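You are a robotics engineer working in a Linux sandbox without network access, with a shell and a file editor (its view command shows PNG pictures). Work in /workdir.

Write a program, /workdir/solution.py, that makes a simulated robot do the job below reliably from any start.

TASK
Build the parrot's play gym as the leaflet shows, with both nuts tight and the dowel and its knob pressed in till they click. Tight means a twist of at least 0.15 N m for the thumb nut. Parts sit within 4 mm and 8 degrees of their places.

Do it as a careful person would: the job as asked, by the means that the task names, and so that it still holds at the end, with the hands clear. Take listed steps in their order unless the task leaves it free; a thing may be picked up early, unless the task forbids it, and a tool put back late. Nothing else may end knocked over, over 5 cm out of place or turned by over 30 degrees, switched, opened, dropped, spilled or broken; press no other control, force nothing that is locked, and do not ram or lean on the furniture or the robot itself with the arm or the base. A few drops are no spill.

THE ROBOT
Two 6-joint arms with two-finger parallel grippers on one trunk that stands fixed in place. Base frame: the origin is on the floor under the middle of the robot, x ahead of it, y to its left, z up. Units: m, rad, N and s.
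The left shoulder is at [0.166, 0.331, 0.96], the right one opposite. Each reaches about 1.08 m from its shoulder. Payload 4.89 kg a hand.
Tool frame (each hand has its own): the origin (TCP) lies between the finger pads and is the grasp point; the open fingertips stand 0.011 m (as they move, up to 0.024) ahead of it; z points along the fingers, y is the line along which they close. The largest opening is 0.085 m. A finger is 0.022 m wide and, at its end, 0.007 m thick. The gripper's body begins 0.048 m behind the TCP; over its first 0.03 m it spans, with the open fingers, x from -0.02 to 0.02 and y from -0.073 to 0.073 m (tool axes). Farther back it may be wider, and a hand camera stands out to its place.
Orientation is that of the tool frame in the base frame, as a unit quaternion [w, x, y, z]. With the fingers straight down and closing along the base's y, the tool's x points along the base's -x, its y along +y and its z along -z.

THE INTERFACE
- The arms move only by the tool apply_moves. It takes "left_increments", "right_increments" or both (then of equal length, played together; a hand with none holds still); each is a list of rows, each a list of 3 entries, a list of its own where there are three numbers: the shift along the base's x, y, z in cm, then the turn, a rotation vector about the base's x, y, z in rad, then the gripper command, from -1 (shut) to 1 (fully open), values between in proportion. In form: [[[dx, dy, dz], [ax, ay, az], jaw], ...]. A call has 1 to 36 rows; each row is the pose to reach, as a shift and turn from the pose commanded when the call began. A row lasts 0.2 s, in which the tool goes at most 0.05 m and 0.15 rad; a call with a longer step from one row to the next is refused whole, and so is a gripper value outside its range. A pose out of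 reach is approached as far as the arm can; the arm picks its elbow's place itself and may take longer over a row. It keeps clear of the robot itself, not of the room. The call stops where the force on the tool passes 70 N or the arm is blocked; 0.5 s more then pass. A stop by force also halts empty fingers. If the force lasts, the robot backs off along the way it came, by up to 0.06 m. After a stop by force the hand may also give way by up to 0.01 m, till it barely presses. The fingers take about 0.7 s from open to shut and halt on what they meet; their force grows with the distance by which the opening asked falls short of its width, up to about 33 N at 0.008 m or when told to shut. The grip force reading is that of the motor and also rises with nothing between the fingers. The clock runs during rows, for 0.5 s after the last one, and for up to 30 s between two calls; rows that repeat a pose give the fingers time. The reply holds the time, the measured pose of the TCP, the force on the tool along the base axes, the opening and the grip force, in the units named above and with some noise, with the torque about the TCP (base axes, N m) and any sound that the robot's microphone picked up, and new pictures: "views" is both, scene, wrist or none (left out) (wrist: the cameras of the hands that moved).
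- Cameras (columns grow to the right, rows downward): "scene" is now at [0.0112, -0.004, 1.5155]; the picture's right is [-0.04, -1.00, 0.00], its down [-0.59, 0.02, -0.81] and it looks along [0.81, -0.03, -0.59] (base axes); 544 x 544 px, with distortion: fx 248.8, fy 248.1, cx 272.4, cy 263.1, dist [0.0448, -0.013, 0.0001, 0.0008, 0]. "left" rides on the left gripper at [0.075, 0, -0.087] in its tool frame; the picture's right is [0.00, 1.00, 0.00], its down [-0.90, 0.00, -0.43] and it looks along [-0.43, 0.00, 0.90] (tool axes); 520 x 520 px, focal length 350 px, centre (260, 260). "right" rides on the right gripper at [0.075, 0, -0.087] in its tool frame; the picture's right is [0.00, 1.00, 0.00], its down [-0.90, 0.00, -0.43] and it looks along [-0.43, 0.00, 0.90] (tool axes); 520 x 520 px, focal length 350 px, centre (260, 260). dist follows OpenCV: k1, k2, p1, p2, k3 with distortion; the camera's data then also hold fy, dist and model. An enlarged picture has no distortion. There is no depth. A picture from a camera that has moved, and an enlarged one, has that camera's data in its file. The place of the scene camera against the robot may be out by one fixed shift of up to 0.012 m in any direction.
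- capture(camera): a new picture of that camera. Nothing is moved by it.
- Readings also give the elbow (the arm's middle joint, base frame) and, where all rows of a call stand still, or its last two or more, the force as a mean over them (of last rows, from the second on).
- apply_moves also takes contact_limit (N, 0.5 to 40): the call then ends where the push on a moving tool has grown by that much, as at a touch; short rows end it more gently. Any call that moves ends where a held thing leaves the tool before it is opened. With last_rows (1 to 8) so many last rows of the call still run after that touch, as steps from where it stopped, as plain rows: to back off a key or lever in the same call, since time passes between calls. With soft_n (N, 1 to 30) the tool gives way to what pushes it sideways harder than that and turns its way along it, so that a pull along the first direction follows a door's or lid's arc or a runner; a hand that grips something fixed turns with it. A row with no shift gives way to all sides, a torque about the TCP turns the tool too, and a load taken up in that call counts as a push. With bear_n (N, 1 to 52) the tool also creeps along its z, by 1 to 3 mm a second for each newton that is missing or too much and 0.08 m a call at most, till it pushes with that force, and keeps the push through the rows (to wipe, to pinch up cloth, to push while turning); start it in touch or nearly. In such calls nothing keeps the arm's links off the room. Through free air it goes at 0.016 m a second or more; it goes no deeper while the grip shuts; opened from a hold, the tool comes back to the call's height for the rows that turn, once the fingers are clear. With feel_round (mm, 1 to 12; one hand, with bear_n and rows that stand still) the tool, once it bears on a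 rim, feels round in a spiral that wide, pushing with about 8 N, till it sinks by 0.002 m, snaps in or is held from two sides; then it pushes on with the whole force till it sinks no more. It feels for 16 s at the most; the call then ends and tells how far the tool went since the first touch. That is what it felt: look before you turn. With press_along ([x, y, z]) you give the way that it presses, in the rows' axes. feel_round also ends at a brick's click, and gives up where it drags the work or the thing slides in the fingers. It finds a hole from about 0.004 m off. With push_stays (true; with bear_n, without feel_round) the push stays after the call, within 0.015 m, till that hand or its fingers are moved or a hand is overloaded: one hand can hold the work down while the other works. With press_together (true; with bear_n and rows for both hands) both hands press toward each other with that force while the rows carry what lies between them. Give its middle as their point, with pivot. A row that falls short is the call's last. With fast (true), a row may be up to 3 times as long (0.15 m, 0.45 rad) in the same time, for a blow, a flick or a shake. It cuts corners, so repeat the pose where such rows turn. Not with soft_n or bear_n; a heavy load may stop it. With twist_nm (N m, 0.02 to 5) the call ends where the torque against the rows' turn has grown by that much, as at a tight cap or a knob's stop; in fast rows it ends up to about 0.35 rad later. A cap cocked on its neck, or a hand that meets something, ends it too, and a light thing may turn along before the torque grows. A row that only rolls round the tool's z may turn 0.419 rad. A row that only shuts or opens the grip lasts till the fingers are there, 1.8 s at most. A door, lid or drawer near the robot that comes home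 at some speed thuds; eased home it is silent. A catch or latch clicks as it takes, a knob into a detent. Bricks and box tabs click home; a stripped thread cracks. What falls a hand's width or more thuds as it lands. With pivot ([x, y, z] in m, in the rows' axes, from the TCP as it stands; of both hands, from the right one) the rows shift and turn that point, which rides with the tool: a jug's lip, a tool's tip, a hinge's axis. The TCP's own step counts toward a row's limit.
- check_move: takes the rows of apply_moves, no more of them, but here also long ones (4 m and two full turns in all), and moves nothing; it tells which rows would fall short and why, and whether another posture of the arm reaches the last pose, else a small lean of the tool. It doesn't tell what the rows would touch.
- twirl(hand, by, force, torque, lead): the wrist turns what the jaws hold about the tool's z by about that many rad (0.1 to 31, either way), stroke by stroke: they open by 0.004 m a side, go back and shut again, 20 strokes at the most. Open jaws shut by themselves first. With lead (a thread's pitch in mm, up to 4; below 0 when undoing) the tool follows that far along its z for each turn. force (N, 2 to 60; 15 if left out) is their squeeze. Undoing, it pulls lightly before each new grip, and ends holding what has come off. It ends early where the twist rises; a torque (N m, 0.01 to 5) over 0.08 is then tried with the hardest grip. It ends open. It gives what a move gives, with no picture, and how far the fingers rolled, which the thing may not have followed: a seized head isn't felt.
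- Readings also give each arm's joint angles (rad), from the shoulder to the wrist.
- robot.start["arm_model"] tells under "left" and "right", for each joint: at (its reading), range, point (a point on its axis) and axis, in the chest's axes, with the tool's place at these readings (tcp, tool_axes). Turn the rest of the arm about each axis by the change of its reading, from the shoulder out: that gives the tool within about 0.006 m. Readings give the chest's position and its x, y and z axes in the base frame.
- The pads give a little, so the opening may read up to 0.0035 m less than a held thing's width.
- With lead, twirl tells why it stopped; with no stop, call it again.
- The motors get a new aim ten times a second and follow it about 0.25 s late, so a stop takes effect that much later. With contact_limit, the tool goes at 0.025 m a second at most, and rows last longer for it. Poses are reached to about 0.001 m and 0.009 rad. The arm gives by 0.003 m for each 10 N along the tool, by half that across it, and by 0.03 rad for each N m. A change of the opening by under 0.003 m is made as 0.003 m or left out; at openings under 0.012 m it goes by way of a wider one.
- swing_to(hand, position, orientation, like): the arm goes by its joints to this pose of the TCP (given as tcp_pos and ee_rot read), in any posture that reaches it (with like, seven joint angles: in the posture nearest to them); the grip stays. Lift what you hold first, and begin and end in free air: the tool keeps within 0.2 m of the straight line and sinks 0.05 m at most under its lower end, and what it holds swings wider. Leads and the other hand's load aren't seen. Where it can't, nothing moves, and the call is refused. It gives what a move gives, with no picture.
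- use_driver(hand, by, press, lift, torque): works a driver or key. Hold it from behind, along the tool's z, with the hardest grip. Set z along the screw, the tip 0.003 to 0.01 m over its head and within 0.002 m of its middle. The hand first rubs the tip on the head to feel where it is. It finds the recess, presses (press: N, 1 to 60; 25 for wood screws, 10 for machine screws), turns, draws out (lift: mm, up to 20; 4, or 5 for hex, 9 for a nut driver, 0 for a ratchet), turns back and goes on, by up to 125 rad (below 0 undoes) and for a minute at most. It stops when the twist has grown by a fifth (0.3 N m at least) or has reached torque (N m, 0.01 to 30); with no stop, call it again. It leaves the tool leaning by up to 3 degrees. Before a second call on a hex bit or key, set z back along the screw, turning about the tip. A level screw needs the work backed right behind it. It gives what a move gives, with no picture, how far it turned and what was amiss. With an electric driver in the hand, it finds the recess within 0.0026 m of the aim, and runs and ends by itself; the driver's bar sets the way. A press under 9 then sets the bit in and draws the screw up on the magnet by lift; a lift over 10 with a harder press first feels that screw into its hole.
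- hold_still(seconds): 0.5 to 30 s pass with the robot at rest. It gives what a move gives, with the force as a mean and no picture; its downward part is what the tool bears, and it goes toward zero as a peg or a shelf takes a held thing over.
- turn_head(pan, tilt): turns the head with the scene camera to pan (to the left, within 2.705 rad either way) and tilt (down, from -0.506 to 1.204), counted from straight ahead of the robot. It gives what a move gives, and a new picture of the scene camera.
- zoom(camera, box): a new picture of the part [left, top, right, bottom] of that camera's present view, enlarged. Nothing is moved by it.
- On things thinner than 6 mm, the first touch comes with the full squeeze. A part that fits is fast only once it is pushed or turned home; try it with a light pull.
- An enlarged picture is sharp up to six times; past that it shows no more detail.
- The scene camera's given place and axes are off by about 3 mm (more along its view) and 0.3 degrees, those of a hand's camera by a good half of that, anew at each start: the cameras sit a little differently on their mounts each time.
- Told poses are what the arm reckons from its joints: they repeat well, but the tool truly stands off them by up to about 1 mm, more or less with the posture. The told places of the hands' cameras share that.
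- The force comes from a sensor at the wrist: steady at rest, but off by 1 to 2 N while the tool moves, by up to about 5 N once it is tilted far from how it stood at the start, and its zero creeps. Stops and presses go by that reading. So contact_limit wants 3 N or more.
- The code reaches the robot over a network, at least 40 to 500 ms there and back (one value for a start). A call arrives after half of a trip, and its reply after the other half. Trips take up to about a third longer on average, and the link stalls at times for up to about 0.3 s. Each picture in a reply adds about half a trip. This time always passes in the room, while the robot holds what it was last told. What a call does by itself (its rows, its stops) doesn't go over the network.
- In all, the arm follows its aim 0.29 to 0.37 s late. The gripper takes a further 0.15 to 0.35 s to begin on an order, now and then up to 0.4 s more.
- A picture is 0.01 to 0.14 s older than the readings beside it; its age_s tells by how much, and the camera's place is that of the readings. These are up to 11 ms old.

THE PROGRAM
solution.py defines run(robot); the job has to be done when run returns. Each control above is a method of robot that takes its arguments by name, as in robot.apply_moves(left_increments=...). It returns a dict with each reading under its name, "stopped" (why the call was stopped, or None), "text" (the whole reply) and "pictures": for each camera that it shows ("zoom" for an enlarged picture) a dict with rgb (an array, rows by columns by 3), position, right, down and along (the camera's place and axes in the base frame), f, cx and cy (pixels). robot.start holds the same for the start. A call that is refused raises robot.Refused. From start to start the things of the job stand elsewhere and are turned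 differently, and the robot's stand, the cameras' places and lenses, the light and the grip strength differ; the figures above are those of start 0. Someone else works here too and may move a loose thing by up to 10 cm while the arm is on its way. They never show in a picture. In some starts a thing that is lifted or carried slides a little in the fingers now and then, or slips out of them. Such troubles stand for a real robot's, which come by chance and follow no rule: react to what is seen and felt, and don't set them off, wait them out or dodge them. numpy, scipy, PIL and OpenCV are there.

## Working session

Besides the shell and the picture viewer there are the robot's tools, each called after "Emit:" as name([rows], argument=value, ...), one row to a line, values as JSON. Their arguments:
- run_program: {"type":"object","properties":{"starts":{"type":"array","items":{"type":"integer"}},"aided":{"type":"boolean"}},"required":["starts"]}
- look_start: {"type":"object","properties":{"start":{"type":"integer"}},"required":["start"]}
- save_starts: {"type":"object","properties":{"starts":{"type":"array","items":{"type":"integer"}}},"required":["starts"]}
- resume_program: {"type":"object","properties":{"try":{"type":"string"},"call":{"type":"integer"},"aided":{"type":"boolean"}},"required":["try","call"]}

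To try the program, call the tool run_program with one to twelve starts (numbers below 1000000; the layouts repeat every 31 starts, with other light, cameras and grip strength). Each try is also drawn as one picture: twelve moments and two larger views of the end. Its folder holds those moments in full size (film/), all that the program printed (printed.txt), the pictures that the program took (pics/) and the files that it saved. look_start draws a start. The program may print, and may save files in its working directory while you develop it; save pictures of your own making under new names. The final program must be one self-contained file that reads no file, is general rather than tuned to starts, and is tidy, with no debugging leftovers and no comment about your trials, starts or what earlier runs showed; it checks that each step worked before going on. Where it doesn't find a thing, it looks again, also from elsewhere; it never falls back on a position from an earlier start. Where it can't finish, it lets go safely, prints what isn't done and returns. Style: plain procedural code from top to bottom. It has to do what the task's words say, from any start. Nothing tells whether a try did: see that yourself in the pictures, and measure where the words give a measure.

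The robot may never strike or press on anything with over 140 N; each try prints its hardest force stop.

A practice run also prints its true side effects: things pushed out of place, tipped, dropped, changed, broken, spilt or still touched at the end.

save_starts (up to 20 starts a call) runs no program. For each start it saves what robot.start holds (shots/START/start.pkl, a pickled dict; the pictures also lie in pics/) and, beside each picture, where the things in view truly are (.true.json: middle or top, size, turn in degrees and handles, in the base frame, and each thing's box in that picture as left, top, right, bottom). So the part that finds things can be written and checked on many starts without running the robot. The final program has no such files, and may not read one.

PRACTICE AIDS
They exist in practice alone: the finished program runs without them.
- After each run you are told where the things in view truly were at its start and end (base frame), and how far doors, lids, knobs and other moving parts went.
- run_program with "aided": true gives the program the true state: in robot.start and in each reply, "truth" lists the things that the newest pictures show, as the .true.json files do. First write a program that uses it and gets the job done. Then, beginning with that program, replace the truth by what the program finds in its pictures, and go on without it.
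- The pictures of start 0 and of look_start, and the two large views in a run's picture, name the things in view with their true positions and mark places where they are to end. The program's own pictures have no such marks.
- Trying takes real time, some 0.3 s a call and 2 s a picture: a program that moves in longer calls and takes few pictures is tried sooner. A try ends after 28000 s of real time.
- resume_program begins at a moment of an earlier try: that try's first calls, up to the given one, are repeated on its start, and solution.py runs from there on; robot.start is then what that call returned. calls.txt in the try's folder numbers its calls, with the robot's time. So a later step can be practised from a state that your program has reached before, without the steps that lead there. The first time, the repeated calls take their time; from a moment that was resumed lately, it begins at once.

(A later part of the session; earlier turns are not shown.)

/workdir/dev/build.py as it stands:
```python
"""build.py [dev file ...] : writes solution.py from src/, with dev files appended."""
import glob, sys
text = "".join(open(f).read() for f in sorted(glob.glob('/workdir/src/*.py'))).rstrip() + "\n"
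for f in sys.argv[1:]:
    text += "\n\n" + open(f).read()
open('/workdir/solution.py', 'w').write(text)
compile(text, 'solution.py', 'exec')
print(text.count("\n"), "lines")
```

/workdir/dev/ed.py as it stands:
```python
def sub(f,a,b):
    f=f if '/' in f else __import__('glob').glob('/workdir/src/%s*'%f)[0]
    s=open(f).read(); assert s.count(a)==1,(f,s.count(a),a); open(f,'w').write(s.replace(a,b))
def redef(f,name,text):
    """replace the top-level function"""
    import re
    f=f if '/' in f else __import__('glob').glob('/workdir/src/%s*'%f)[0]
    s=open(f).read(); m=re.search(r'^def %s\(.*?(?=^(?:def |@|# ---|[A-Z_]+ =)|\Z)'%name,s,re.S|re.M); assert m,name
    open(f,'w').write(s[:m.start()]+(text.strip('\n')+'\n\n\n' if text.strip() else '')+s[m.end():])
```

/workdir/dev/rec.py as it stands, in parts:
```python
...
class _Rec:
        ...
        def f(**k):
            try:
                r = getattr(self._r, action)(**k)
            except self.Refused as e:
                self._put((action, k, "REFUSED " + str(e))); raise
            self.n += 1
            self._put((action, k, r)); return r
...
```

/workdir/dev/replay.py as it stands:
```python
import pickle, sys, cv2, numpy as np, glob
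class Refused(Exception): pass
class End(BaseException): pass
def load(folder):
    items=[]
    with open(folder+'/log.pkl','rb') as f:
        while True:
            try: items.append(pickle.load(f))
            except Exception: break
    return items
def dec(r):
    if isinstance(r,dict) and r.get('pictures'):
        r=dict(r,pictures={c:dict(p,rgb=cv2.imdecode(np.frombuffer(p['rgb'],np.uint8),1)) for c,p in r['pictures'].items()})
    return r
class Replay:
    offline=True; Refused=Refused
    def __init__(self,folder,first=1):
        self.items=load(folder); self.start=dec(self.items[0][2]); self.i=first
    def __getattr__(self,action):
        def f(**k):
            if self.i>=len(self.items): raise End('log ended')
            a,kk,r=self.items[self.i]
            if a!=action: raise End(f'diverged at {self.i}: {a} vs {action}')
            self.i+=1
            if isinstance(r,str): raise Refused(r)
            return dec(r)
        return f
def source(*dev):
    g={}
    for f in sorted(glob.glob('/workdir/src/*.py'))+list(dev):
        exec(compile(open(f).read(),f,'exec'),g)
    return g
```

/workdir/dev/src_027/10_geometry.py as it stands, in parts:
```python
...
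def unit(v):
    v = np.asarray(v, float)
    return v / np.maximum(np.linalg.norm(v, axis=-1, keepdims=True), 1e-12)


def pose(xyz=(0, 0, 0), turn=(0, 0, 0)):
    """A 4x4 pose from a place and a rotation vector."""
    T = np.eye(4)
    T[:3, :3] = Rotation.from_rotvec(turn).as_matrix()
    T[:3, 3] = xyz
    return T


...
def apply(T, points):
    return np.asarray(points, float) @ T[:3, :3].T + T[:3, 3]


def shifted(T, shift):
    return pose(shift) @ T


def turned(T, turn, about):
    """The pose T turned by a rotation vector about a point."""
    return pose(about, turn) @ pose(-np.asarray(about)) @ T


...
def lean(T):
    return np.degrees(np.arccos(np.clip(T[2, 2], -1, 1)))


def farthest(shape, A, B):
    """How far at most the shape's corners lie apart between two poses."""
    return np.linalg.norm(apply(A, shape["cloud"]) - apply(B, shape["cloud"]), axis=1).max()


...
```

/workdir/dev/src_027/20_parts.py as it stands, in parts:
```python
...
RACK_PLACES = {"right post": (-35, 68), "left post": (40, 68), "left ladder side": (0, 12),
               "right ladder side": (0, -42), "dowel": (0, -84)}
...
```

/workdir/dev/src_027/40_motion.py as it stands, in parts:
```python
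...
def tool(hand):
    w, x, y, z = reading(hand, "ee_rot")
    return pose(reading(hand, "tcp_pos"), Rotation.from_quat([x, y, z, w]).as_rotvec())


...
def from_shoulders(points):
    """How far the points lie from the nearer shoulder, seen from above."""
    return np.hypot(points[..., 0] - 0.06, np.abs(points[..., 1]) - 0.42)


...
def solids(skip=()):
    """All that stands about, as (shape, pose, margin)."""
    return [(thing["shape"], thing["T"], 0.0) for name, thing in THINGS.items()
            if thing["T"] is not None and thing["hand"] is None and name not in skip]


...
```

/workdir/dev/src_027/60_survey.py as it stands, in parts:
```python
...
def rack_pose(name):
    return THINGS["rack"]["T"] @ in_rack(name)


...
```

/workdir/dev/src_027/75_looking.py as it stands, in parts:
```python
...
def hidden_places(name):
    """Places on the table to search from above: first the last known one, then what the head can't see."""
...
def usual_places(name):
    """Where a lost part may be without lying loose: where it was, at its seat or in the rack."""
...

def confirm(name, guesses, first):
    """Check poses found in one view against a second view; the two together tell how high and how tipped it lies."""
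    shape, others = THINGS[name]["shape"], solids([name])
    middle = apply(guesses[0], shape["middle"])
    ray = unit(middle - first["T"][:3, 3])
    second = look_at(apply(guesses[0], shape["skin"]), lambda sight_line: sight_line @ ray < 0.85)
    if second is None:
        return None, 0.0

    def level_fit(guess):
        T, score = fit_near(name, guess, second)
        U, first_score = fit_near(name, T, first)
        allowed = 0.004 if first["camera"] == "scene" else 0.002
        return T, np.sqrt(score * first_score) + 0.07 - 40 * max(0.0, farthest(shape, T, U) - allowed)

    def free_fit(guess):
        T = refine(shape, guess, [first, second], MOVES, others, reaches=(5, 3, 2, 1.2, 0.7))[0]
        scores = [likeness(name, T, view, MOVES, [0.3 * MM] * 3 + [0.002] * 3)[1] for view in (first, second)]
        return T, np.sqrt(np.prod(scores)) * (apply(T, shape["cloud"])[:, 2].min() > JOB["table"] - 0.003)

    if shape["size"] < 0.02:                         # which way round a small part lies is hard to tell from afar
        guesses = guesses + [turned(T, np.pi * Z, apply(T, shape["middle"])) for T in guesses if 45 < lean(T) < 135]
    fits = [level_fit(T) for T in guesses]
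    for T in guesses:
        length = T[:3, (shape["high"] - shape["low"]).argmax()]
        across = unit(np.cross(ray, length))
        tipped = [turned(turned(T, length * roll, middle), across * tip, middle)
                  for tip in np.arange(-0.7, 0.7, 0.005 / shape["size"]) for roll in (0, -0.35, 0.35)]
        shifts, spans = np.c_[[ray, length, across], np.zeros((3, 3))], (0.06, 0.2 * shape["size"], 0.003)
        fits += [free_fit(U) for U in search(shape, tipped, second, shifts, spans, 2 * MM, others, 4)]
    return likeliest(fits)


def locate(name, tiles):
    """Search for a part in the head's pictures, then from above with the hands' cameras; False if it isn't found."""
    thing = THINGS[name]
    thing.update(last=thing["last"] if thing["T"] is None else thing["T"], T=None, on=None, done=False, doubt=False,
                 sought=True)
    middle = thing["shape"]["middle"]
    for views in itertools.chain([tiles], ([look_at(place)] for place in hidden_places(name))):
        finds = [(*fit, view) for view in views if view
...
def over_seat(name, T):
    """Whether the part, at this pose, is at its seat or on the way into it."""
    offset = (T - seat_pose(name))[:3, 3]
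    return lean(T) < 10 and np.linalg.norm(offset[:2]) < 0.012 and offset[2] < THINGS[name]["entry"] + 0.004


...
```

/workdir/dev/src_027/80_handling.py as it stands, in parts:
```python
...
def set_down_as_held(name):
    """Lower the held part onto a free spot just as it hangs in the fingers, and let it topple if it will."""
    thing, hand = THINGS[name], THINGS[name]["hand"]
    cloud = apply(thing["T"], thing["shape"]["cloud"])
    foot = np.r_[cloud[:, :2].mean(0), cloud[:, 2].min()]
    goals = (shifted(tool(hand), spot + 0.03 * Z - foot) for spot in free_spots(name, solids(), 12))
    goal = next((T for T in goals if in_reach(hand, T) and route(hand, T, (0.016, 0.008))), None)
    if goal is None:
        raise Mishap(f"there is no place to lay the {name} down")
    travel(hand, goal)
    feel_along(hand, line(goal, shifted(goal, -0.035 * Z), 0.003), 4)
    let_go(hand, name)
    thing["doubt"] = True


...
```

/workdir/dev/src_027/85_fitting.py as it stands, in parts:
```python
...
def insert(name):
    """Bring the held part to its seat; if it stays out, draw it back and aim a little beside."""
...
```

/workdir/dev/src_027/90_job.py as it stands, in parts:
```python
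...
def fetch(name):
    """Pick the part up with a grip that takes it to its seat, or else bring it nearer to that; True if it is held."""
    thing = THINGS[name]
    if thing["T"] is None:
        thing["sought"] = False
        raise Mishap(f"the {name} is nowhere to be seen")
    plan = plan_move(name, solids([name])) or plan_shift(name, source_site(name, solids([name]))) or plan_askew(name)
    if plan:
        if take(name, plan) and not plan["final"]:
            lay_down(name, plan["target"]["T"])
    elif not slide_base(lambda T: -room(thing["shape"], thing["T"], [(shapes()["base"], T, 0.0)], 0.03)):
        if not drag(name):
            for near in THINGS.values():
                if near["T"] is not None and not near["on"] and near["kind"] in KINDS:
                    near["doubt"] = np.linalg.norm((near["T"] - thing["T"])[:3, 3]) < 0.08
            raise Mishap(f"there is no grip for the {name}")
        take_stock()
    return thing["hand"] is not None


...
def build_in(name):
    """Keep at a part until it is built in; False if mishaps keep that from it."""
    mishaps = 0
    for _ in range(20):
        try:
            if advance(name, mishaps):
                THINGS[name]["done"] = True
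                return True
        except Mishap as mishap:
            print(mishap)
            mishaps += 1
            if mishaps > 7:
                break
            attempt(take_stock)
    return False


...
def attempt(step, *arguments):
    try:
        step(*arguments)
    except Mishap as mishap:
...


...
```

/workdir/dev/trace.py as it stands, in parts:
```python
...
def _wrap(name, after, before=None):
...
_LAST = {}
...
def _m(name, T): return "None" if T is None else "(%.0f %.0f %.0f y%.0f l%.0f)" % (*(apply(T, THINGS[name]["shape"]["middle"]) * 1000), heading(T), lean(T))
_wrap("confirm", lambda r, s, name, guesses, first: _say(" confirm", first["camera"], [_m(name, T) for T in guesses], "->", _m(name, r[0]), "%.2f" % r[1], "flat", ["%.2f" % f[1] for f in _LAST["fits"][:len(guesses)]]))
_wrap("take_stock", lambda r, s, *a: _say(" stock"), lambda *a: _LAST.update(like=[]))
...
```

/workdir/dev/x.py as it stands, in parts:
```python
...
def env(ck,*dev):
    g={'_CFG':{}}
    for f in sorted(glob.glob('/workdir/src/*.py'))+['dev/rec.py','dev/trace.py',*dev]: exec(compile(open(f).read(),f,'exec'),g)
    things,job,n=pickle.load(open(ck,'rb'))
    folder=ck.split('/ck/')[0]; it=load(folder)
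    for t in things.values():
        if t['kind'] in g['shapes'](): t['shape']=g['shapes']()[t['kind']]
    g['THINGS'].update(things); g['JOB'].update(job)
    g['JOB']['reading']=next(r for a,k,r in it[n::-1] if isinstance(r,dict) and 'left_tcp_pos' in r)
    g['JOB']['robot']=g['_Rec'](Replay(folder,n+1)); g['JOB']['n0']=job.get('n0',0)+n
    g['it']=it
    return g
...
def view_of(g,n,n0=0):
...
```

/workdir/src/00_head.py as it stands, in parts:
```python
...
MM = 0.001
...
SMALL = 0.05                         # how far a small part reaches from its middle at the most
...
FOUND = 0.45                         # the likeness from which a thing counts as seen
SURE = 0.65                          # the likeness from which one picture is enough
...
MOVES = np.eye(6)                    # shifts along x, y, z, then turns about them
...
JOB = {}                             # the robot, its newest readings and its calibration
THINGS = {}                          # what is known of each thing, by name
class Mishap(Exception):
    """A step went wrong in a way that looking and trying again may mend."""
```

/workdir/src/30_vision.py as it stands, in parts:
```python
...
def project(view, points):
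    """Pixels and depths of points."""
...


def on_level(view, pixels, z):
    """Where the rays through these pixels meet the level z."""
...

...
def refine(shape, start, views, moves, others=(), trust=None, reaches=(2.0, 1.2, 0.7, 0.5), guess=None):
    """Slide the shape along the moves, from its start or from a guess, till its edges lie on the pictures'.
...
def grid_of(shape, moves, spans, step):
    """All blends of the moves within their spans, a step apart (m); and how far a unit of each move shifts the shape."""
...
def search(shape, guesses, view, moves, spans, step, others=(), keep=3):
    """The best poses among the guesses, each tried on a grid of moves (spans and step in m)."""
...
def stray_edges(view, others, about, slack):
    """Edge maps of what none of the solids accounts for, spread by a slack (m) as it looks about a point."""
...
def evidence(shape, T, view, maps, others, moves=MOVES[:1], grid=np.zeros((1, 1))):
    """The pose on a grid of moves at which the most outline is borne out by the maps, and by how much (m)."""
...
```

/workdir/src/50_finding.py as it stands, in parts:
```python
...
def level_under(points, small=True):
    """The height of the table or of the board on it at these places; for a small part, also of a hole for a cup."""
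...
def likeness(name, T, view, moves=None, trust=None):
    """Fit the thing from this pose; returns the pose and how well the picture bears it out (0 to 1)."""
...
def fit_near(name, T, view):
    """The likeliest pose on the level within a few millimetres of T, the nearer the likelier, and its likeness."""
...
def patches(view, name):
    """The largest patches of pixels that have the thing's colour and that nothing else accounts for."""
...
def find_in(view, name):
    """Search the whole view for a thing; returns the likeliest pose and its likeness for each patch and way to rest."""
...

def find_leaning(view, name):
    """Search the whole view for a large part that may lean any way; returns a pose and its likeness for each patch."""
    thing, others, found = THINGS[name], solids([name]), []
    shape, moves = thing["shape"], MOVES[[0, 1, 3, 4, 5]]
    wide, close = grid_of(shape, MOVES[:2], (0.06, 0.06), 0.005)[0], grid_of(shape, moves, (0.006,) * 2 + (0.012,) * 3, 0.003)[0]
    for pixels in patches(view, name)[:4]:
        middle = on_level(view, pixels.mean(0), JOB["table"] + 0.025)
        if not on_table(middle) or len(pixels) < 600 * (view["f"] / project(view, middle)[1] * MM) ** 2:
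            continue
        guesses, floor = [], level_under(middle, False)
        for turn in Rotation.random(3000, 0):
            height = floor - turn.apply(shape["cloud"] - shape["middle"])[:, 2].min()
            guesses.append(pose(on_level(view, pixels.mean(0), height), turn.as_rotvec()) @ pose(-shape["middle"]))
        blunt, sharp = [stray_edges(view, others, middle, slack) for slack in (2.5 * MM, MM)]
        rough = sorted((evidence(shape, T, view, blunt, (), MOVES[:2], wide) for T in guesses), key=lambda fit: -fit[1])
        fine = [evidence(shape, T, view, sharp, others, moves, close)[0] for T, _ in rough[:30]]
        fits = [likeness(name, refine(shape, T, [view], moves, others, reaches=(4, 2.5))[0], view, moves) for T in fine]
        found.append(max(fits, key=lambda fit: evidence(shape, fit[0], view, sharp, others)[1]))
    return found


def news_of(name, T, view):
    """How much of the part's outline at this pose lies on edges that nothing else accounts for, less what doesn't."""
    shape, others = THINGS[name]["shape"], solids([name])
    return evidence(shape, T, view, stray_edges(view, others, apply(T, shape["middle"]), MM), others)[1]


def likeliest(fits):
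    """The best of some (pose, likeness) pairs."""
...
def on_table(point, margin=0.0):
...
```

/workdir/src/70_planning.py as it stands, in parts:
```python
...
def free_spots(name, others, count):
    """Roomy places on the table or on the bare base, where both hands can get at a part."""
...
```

```bash
cd /workdir; cat > /tmp/e2.py <<'EOF'
import sys; sys.path.insert(0,'dev')
from ed import *
redef('50_','find_leaning','''
def fit_leaning(view, name, near):
    """The likeliest pose of a large part that may lean any way, within a few centimetres of a point; and its likeness."""
    shape, others, moves = THINGS[name]["shape"], solids([name]), MOVES[[0, 1, 3, 4, 5]]
    blunt, sharp = [stray_edges(view, others, near, slack) for slack in (2.5 * MM, MM)]
    wide = grid_of(shape, MOVES[:2], (0.06, 0.06), 0.005)[0]
    close = grid_of(shape, moves, (0.006, 0.006, 0.012, 0.012, 0.012), 0.003)[0]
    floor = level_under(near, False)

    def grounded(T):
        middle = apply(T, shape["middle"])
        height = floor + middle[2] - apply(T, shape["cloud"])[:, 2].min()
        return shifted(T, on_level(view, project(view, middle)[0], height) - middle)

    guesses = [grounded(pose(near, turn) @ pose(-shape["middle"])) for turn in Rotation.random(3000, 0).as_rotvec()]
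    rough = sorted((evidence(shape, T, view, blunt, (), MOVES[:2], wide) for T in guesses), key=lambda fit: -fit[1])
    fine = [grounded(evidence(shape, T, view, sharp, others, moves, close)[0]) for T, _ in rough[:30]]
    fits = [likeness(name, refine(shape, T, [view], moves, others, reaches=(4, 2.5))[0], view, moves) for T in fine]
    return max(fits, key=lambda fit: evidence(shape, fit[0], view, sharp, others)[1])


def find_leaning(view, name):
    """Search the largest patches of the view for a part that may lean any way."""
    spots = [(on_level(view, pixels.mean(0), JOB["table"] + 0.025), len(pixels)) for pixels in patches(view, name)[:4]]
    return [fit_leaning(view, name, spot) for spot, count in spots
            if on_table(spot) and count * (project(view, spot)[1] / view["f"]) ** 2 > 500 * MM ** 2]
''')
sub('50_','def news_of(','def own_outline(')
redef('75_','confirm','''
def confirm(name, guesses, first):
    """Check poses found in one view against a second view; the two together tell how high and how tipped it lies."""
    shape, others = THINGS[name]["shape"], solids([name])
    middle, flat = apply(guesses[0], shape["middle"]), THINGS[name]["kind"] == "side"
    ray = unit(middle - first["T"][:3, 3])
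    second = look_at(apply(guesses[0], shape["skin"]),
                     lambda across: across @ ray < 0.85 and (not flat or abs(across @ guesses[0][:3, 1]) > 0.4))
    if second is None:
        return None, 0.0

    def level_fit(guess):
        T, score = fit_near(name, guess, second)
        U, first_score = fit_near(name, T, first)
        allowed = 0.004 if first["camera"] == "scene" else 0.002
        return T, np.sqrt(score * first_score) + 0.07 - 40 * max(0.0, farthest(shape, T, U) - allowed)

    def free_fit(guess):
        T = refine(shape, guess, [first, second], MOVES, others, reaches=(5, 3, 2, 1.2, 0.7))[0]
        scores = [likeness(name, T, view, MOVES, [0.3 * MM] * 3 + [0.002] * 3)[1] for view in (first, second)]
        return T, np.sqrt(np.prod(scores)) * (apply(T, shape["cloud"])[:, 2].min() > JOB["table"] - 0.003)

    def free_fits(T, found_in, view):
        about, length = apply(T, shape["middle"]), T[:3, (shape["high"] - shape["low"]).argmax()]
        deeper = unit(about - found_in["T"][:3, 3])
        across = unit(np.cross(deeper, length))
        tipped = [turned(turned(T, length * roll, about), across * tip, about)
                  for tip in np.arange(-0.7, 0.7, 0.005 / shape["size"]) for roll in (0, -0.35, 0.35)]
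        shifts, spans = np.c_[[deeper, length, across], np.zeros((3, 3))], (0.06, 0.2 * shape["size"], 0.003)
        return [free_fit(U) for U in search(shape, tipped, view, shifts, spans, 2 * MM, others, 4) + [T]]

    def borne_out(fits):
        return [(T, score) for T, score in fits if score > FOUND and own_outline(name, T, second) > 0]

    if shape["size"] < 0.02:                         # which way round a small part lies is hard to tell from afar
        guesses = guesses + [turned(T, np.pi * Z, apply(T, shape["middle"])) for T in guesses if 45 < lean(T) < 135]
    fits = borne_out([level_fit(T) for T in guesses] + [fit for T in guesses for fit in free_fits(T, first, second)])
    if shape["size"] > SMALL and likeliest(fits)[1] < SURE + 0.1:
        fits += borne_out(free_fits(fit_leaning(second, name, middle)[0], second, first))
    return likeliest(fits)
''')
redef('75_','locate','''
def candidates(name, tiles):
    """Lists of (pose, likeness, view) for a part: from the head's pictures, then from above with the hands' cameras."""
    def lying(view):
        return [(*fit, view) for fit in find_in(view, name) + [likeness(name, T, view) for T in usual_places(name)]]

    yield [find for view in tiles for find in lying(view)]
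    if THINGS[name]["shape"]["size"] > SMALL:
        yield [(*fit, view) for view in tiles for fit in find_leaning(view, name)]
    yield from map(lying, filter(None, map(look_at, hidden_places(name))))


def locate(name, tiles):
    """Search for a part until two views agree on its pose; False if it isn't found."""
    thing = THINGS[name]
    thing.update(last=thing["last"] if thing["T"] is None else thing["T"], T=None, on=None, done=False, doubt=False,
                 sought=True)
    middle = thing["shape"]["middle"]
    for finds in candidates(name, tiles):
        finds = [find for find in finds if find[1] > 0.5 * FOUND and from_shoulders(apply(find[0], middle)) < 1.1]
        finds.sort(key=lambda find: -find[1] - 2 * own_outline(name, find[0], find[2]))
        fits = []
        while finds and len(fits) < 3 and likeliest(fits)[1] < SURE:
            best, _, view = finds[0]
            close = [np.linalg.norm(apply(T, middle) - apply(best, middle)) < 0.04 for T, _, _ in finds]
            fits.append(confirm(name, [find[0] for find, near in zip(finds, close) if near and find[2] is view][:3], view))
            finds = [find for find, near in zip(finds, close) if not near]
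        T, score = likeliest(fits)
        if score > (SURE if thing["shape"]["size"] > SMALL else FOUND + 0.1):
            racked = name in RACK_PLACES and lean(T) < 15 and np.linalg.norm((T - rack_pose(name))[:3, 3]) < 0.012
            thing.update(T=T, sought=False, on="rack" if racked else "base" if over_seat(name, T) else None)
            return True
    return False
''')
sub('90_','''            mishaps += 1
            if mishaps > 7:
                break
            attempt(take_stock)
''','''            mishaps += 3 if THINGS[name]["sought"] else 1
            if mishaps > 7:
                break
            THINGS[name]["sought"] = False
            attempt(take_stock)
''')
sub('90_','''        thing["sought"] = False
        raise Mishap(f"the {name} is nowhere''','''        raise Mishap(f"the {name} is nowhere''')
sub('dev/trace.py','''"%.2f" % r[1], "flat", ["%.2f" % f[1] for f in _LAST["fits"][:len(guesses)]]))''','''"%.2f" % r[1], "all", ["%.2f" % f[1] for f in _LAST["fits"]][:6], "own", _LAST.get("own")))
_wrap("own_outline", lambda r, s, *a: _LAST.update(own=int(max(r, -1) * 1000)))''')
EOF
python /tmp/e2.py; grep -n "sought" src/*.py
cat > dev/s5.py <<'EOF'
"""replay recorded 'stock' checkpoints: tiles from the log, hand looks = the logged hand picture that shows the points best"""
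import sys,time; sys.path.insert(0,'dev')
from x import *
def episode(run,n,only=None):
    g=env('runs/%s/ck/%d.pkl'%(run,n)); it=g['it']
    zs=[i for i in range(n+1,min(len(it),n+25)) if it[i][0]=='zoom' and it[i][1]['camera']=='scene'][:3]
    end=next((i for i in range(zs[-1]+1,len(it)) if it[i][0]=='zoom' and it[i][1]['camera']=='scene' or it[i][0]=='capture'),len(it))
    hs=[i for i in range(zs[-1],end) if it[i][0]=='zoom' and it[i][1]['camera']!='scene'][:16]
    views=[view_of(g,i) for i in zs]; hv={i:view_of(g,i) for i in hs}
    for i in zs:
        t=it[i][2].get('truth'); t=t['things'] if isinstance(t,dict) else t
        if i==zs[0]: g['JOB']['truth']=[]
        g['JOB']['truth']+=t or []
    g['park']=lambda h:None; g['table_tiles']=lambda:iter(views)
    def look_at(points,suits=None):
        m=points.mean(0); ok=[(g['in_sight'](v,points,()).mean()+(0.3 if suits is None or suits(g['unit'](m-v['T'][:3,3])) else -0.3 if suits(-g['Z'])==0 and 0 else 0),i) for i,v in hv.items()]
        if not ok or max(ok)[0]<0.8: return None
        return hv[max(ok)[1]]
    g['look_at']=look_at; g['hidden_places']=lambda name:[]; g['locate_board']=lambda name:None
    t=time.time(); print('==',run,n,hs); g['take_stock'](); print('   %.0fs'%(time.time()-t))
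if __name__=='__main__':
    for a in sys.argv[1:]:
        r,n=a.split(':'); episode(r,int(n))
EOF
export OMP_NUM_THREADS=1; python dev/s5.py 027_start51:138 027_start52:129 027_start52:173 027_start53:191 > /tmp/a.txt 2>&1 & python dev/s5.py 027_start54:149 027_start54:160 027_start54:224 026_start34:297 > /tmp/b.txt 2>&1; wait; cat /tmp/a.txt /tmp/b.txt | cut -c1-220
```

```text
src/60_survey.py:6:                        sought=False, **more)
src/75_looking.py:136:                 sought=True)
src/75_looking.py:150:            thing.update(T=T, sought=False, on="rack" if racked else "base" if over_seat(name, T) else None)
src/75_looking.py:204:        if THINGS[name]["doubt"] or THINGS[name]["T"] is None and not THINGS[name]["sought"]:
src/90_job.py:107:            mishaps += 3 if THINGS[name]["sought"] else 1
src/90_job.py:110:            THINGS[name]["sought"] = False
== 027_start51 138 []
[138 344s]  confirm scene ['(935 366 814 y11 l0)', '(935 366 814 y11 l0)'] -> None 0.00 all [] own 18
[138 344s]  confirm scene ['(1112 387 746 y12 l90)'] -> None 0.00 all ['0.00'] own 18
[138 344s]  confirm scene ['(924 349 829 y-176 l147)'] -> None 0.00 all [] own 208
[138 344s]  locate left ladder side False None None 
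[138 344s]  stock
   32s
== 027_start52 129 [135, 137, 139]
[129 415s]  confirm scene ['(892 256 771 y170 l90)', '(917 281 771 y115 l90)'] -> None 0.00 all [] own -21
[129 415s]  confirm scene ['(852 390 826 y-153 l0)'] -> None 0.00 all [] own -21
[129 415s]  confirm scene ['(878 448 767 y-174 l90)', '(867 464 767 y-86 l90)'] -> None 0.00 all [] own -148
[129 415s]  confirm scene ['(872 265 806 y89 l94)'] -> (903 273 781 y89 l93) 0.85 all ['0.85', '0.85', '0.85'] own 367
[129 415s]  locate left ladder side True (903 273 781 y89 l93) None ERR(0.7 0.4 -0.2 t93)
[129 415s]  stock
   147s
== 027_start52 173 [179, 181]
[173 593s]  confirm scene ['(703 -271 746 y-56 l90)', '(714 -283 746 y36 l90)', '(675 -275 752 y-60 l90)'] -> None 0.00 all [] own -103
[173 593s]  confirm scene ['(914 346 805 y-158 l0)'] -> None 0.00 all [] own -103
[173 593s]  confirm scene ['(852 390 826 y-154 l0)'] -> None 0.00 all [] own -103
[173 593s]  confirm scene ['(679 -262 773 y-67 l89)'] -> None 0.00 all [] own 34
[173 593s]  confirm scene ['(954 421 795 y-166 l139)'] -> (906 389 792 y-9 l161) 0.49 all ['0.49', '0.47'] own 12
[173 593s]  confirm scene ['(826 460 804 y-162 l72)'] -> None 0.00 all [] own 12
[173 593s]  locate left ladder side False None None 
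[173 593s]  stock
   151s
== 027_start53 191 [197, 199, 201]
[191 544s]  confirm scene ['(749 177 831 y-166 l0)'] -> (711 171 816 y-4 l21) 0.92 all ['0.92', '0.91', '0.79', '0.91'] own 300
[191 544s]  locate left ladder side True (711 171 816 y-4 l21) None ERR(0.4 -1.0 1.3 t21)
[191 544s]  stock
   32s
== 027_start54 149 [155]
[149 417s]  confirm scene ['(881 319 826 y4 l0)'] -> (880 318 826 y4 l0) 1.01 all ['1.01', '0.83', '0.83', '0.83', '0.45', '0.83'] own 229
[149 417s]  locate left ladder side True (880 318 826 y4 l0) None ERR(0.1 -0.4 -0.6 t0)
[149 417s]  stock
   18s
== 027_start54 160 [166, 168, 170, 172, 174, 176, 178, 180]
[160 524s]  has moved yellow rung ERR(5.6 7.4 0.9 t0)
[160 524s]  confirm scene ['(850 376 767 y17 l90)', '(849 375 767 y-73 l90)'] -> (840 372 762 y15 l93) 0.84 all ['0.49', '0.51', '0.84', '0.84', '0.84', '0.84'] own 478
[160 524s]  locate left ladder side True (840 372 762 y15 l93) None ERR(-0.5 -0.8 -0.5 t93)
[160 524s]  confirm scene ['(802 281 750 y62 l0)'] -> (803 282 750 y62 l0) 1.01 all ['1.01', '0.95', '0.95', '0.94', '0.94', '0.94'] own 171
[160 524s]  locate yellow rung True (803 282 750 y62 l0) None ERR(-0.1 -0.4 0.9 t0)
[160 524s]  stock
   44s
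== 027_start54 224 [230, 232, 235]
[224 670s]  confirm scene ['(686 -55 746 y-138 l90)', '(688 -52 746 y-143 l90)', '(679 -52 746 y-40 l90)'] -> (675 -54 760 y-137 l80) 0.86 all ['0.47', '0.50', '0.86', '0.86', '0.85'] own 391
[224 670s]  locate right ladder side True (675 -54 760 y-137 l80) None ERR(0.6 -0.0 -1.0 t81)
[224 670s]  stock
   36s
== 026_start34 297 [303, 305, 307, 309, 311, 313, 315, 317, 319, 321, 323]
[297 910s]  confirm scene ['(979 364 804 y-155 l0)'] -> None 0.00 all [] own -165
[297 910s]  confirm scene ['(842 395 766 y31 l90)', '(857 404 766 y31 l90)', '(831 389 766 y-149 l90)'] -> (830 394 791 y30 l64) 0.74 all ['0.74', '0.74', '0.74', '0.74', '0.74'] own 362
[297 910s]  locate left ladder side True (830 394 791 y30 l64) None ERR(0.1 -1.3 0.4 t65)
[297 910s]  stock
   74s
```

```bash
cd /workdir; cat > /tmp/e3.py <<'EOF'
import sys; sys.path.insert(0,'dev')
from ed import *
sub('80_','''    goals = (shifted(tool(hand), spot + 0.03 * Z - foot) for spot in free_spots(name, solids(), 12))
''','''    spots = sorted(free_spots(name, solids(), 20), key=lambda spot: not on_table(spot, 1.5 * thing["shape"]["size"]))
    goals = (shifted(tool(hand), spot + 0.03 * Z - foot) for spot in spots)
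''')
EOF
python /tmp/e3.py; cat dev/t_steps.py; echo '{"drop":{"side":1,"dowel":0.5},"skip":["left nut","right nut","red rung","yellow rung","green rung","blue rung"],"until":"blue block","seed":2}' > dev/cfg.json; python dev/build.py dev/rec.py dev/trace.py dev/t_steps.py
```

```text
_run0, _build_in0 = run, build_in
def set_up(robot): _set_up0(robot)
_GROUPS = [ORDER[:5], ORDER[5:11], ORDER[11:18], ORDER[18:19], ORDER[19:]]
def build_in(name):
    if name == _CFG.get("until"): return False
    if name in _CFG.get("skip", []):
        ORDER.remove(name); return True
    if _build_in0(name): return True
    _say("GAVE UP", name); _save(name); print("gave up", name)
    if not _CFG.get("drop"): return False
    if THINGS[name]["hand"]: put_aside(name)
    group = next(g for g in _GROUPS if name in g)
    for n in group[group.index(name):]:
        if n in ORDER: ORDER.remove(n)
    return True
def run(robot):
    try:
        _run0(_Rec(robot))
    except Exception:
        print(_tb.format_exc()[-600:])
globals().update(_CFG.get("set", {}))

_fetch0 = fetch
def fetch(name):
    th = THINGS[name]
    if _CFG.get("forcedrag") and th.get("dropped") and th["T"] is not None and not th["on"] and not th.get("dragged"):
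        th["dragged"] = True
        JOB["anyway"] = True
        try: done = drag(name)
        finally: JOB["anyway"] = False
        if done:
            take_stock(); return False
    return _fetch0(name)
_elbow0 = elbow_room
def elbow_room(points, others):
    if JOB.get("anyway") and not JOB.get("anyway2"):
        JOB["anyway2"] = True; return _elbow0(points, others) - 0.012
    return _elbow0(points, others)
_wrap("plan_drag", lambda *a: JOB.update(anyway2=False))
_wrap("play", lambda r, s, hand, poses, **k: k.get("bear_n") == 7 and _say(" dragged", _d(s, tool(hand)), _force(hand)), lambda hand, *a, **k: tool(hand))
2719 lines
```

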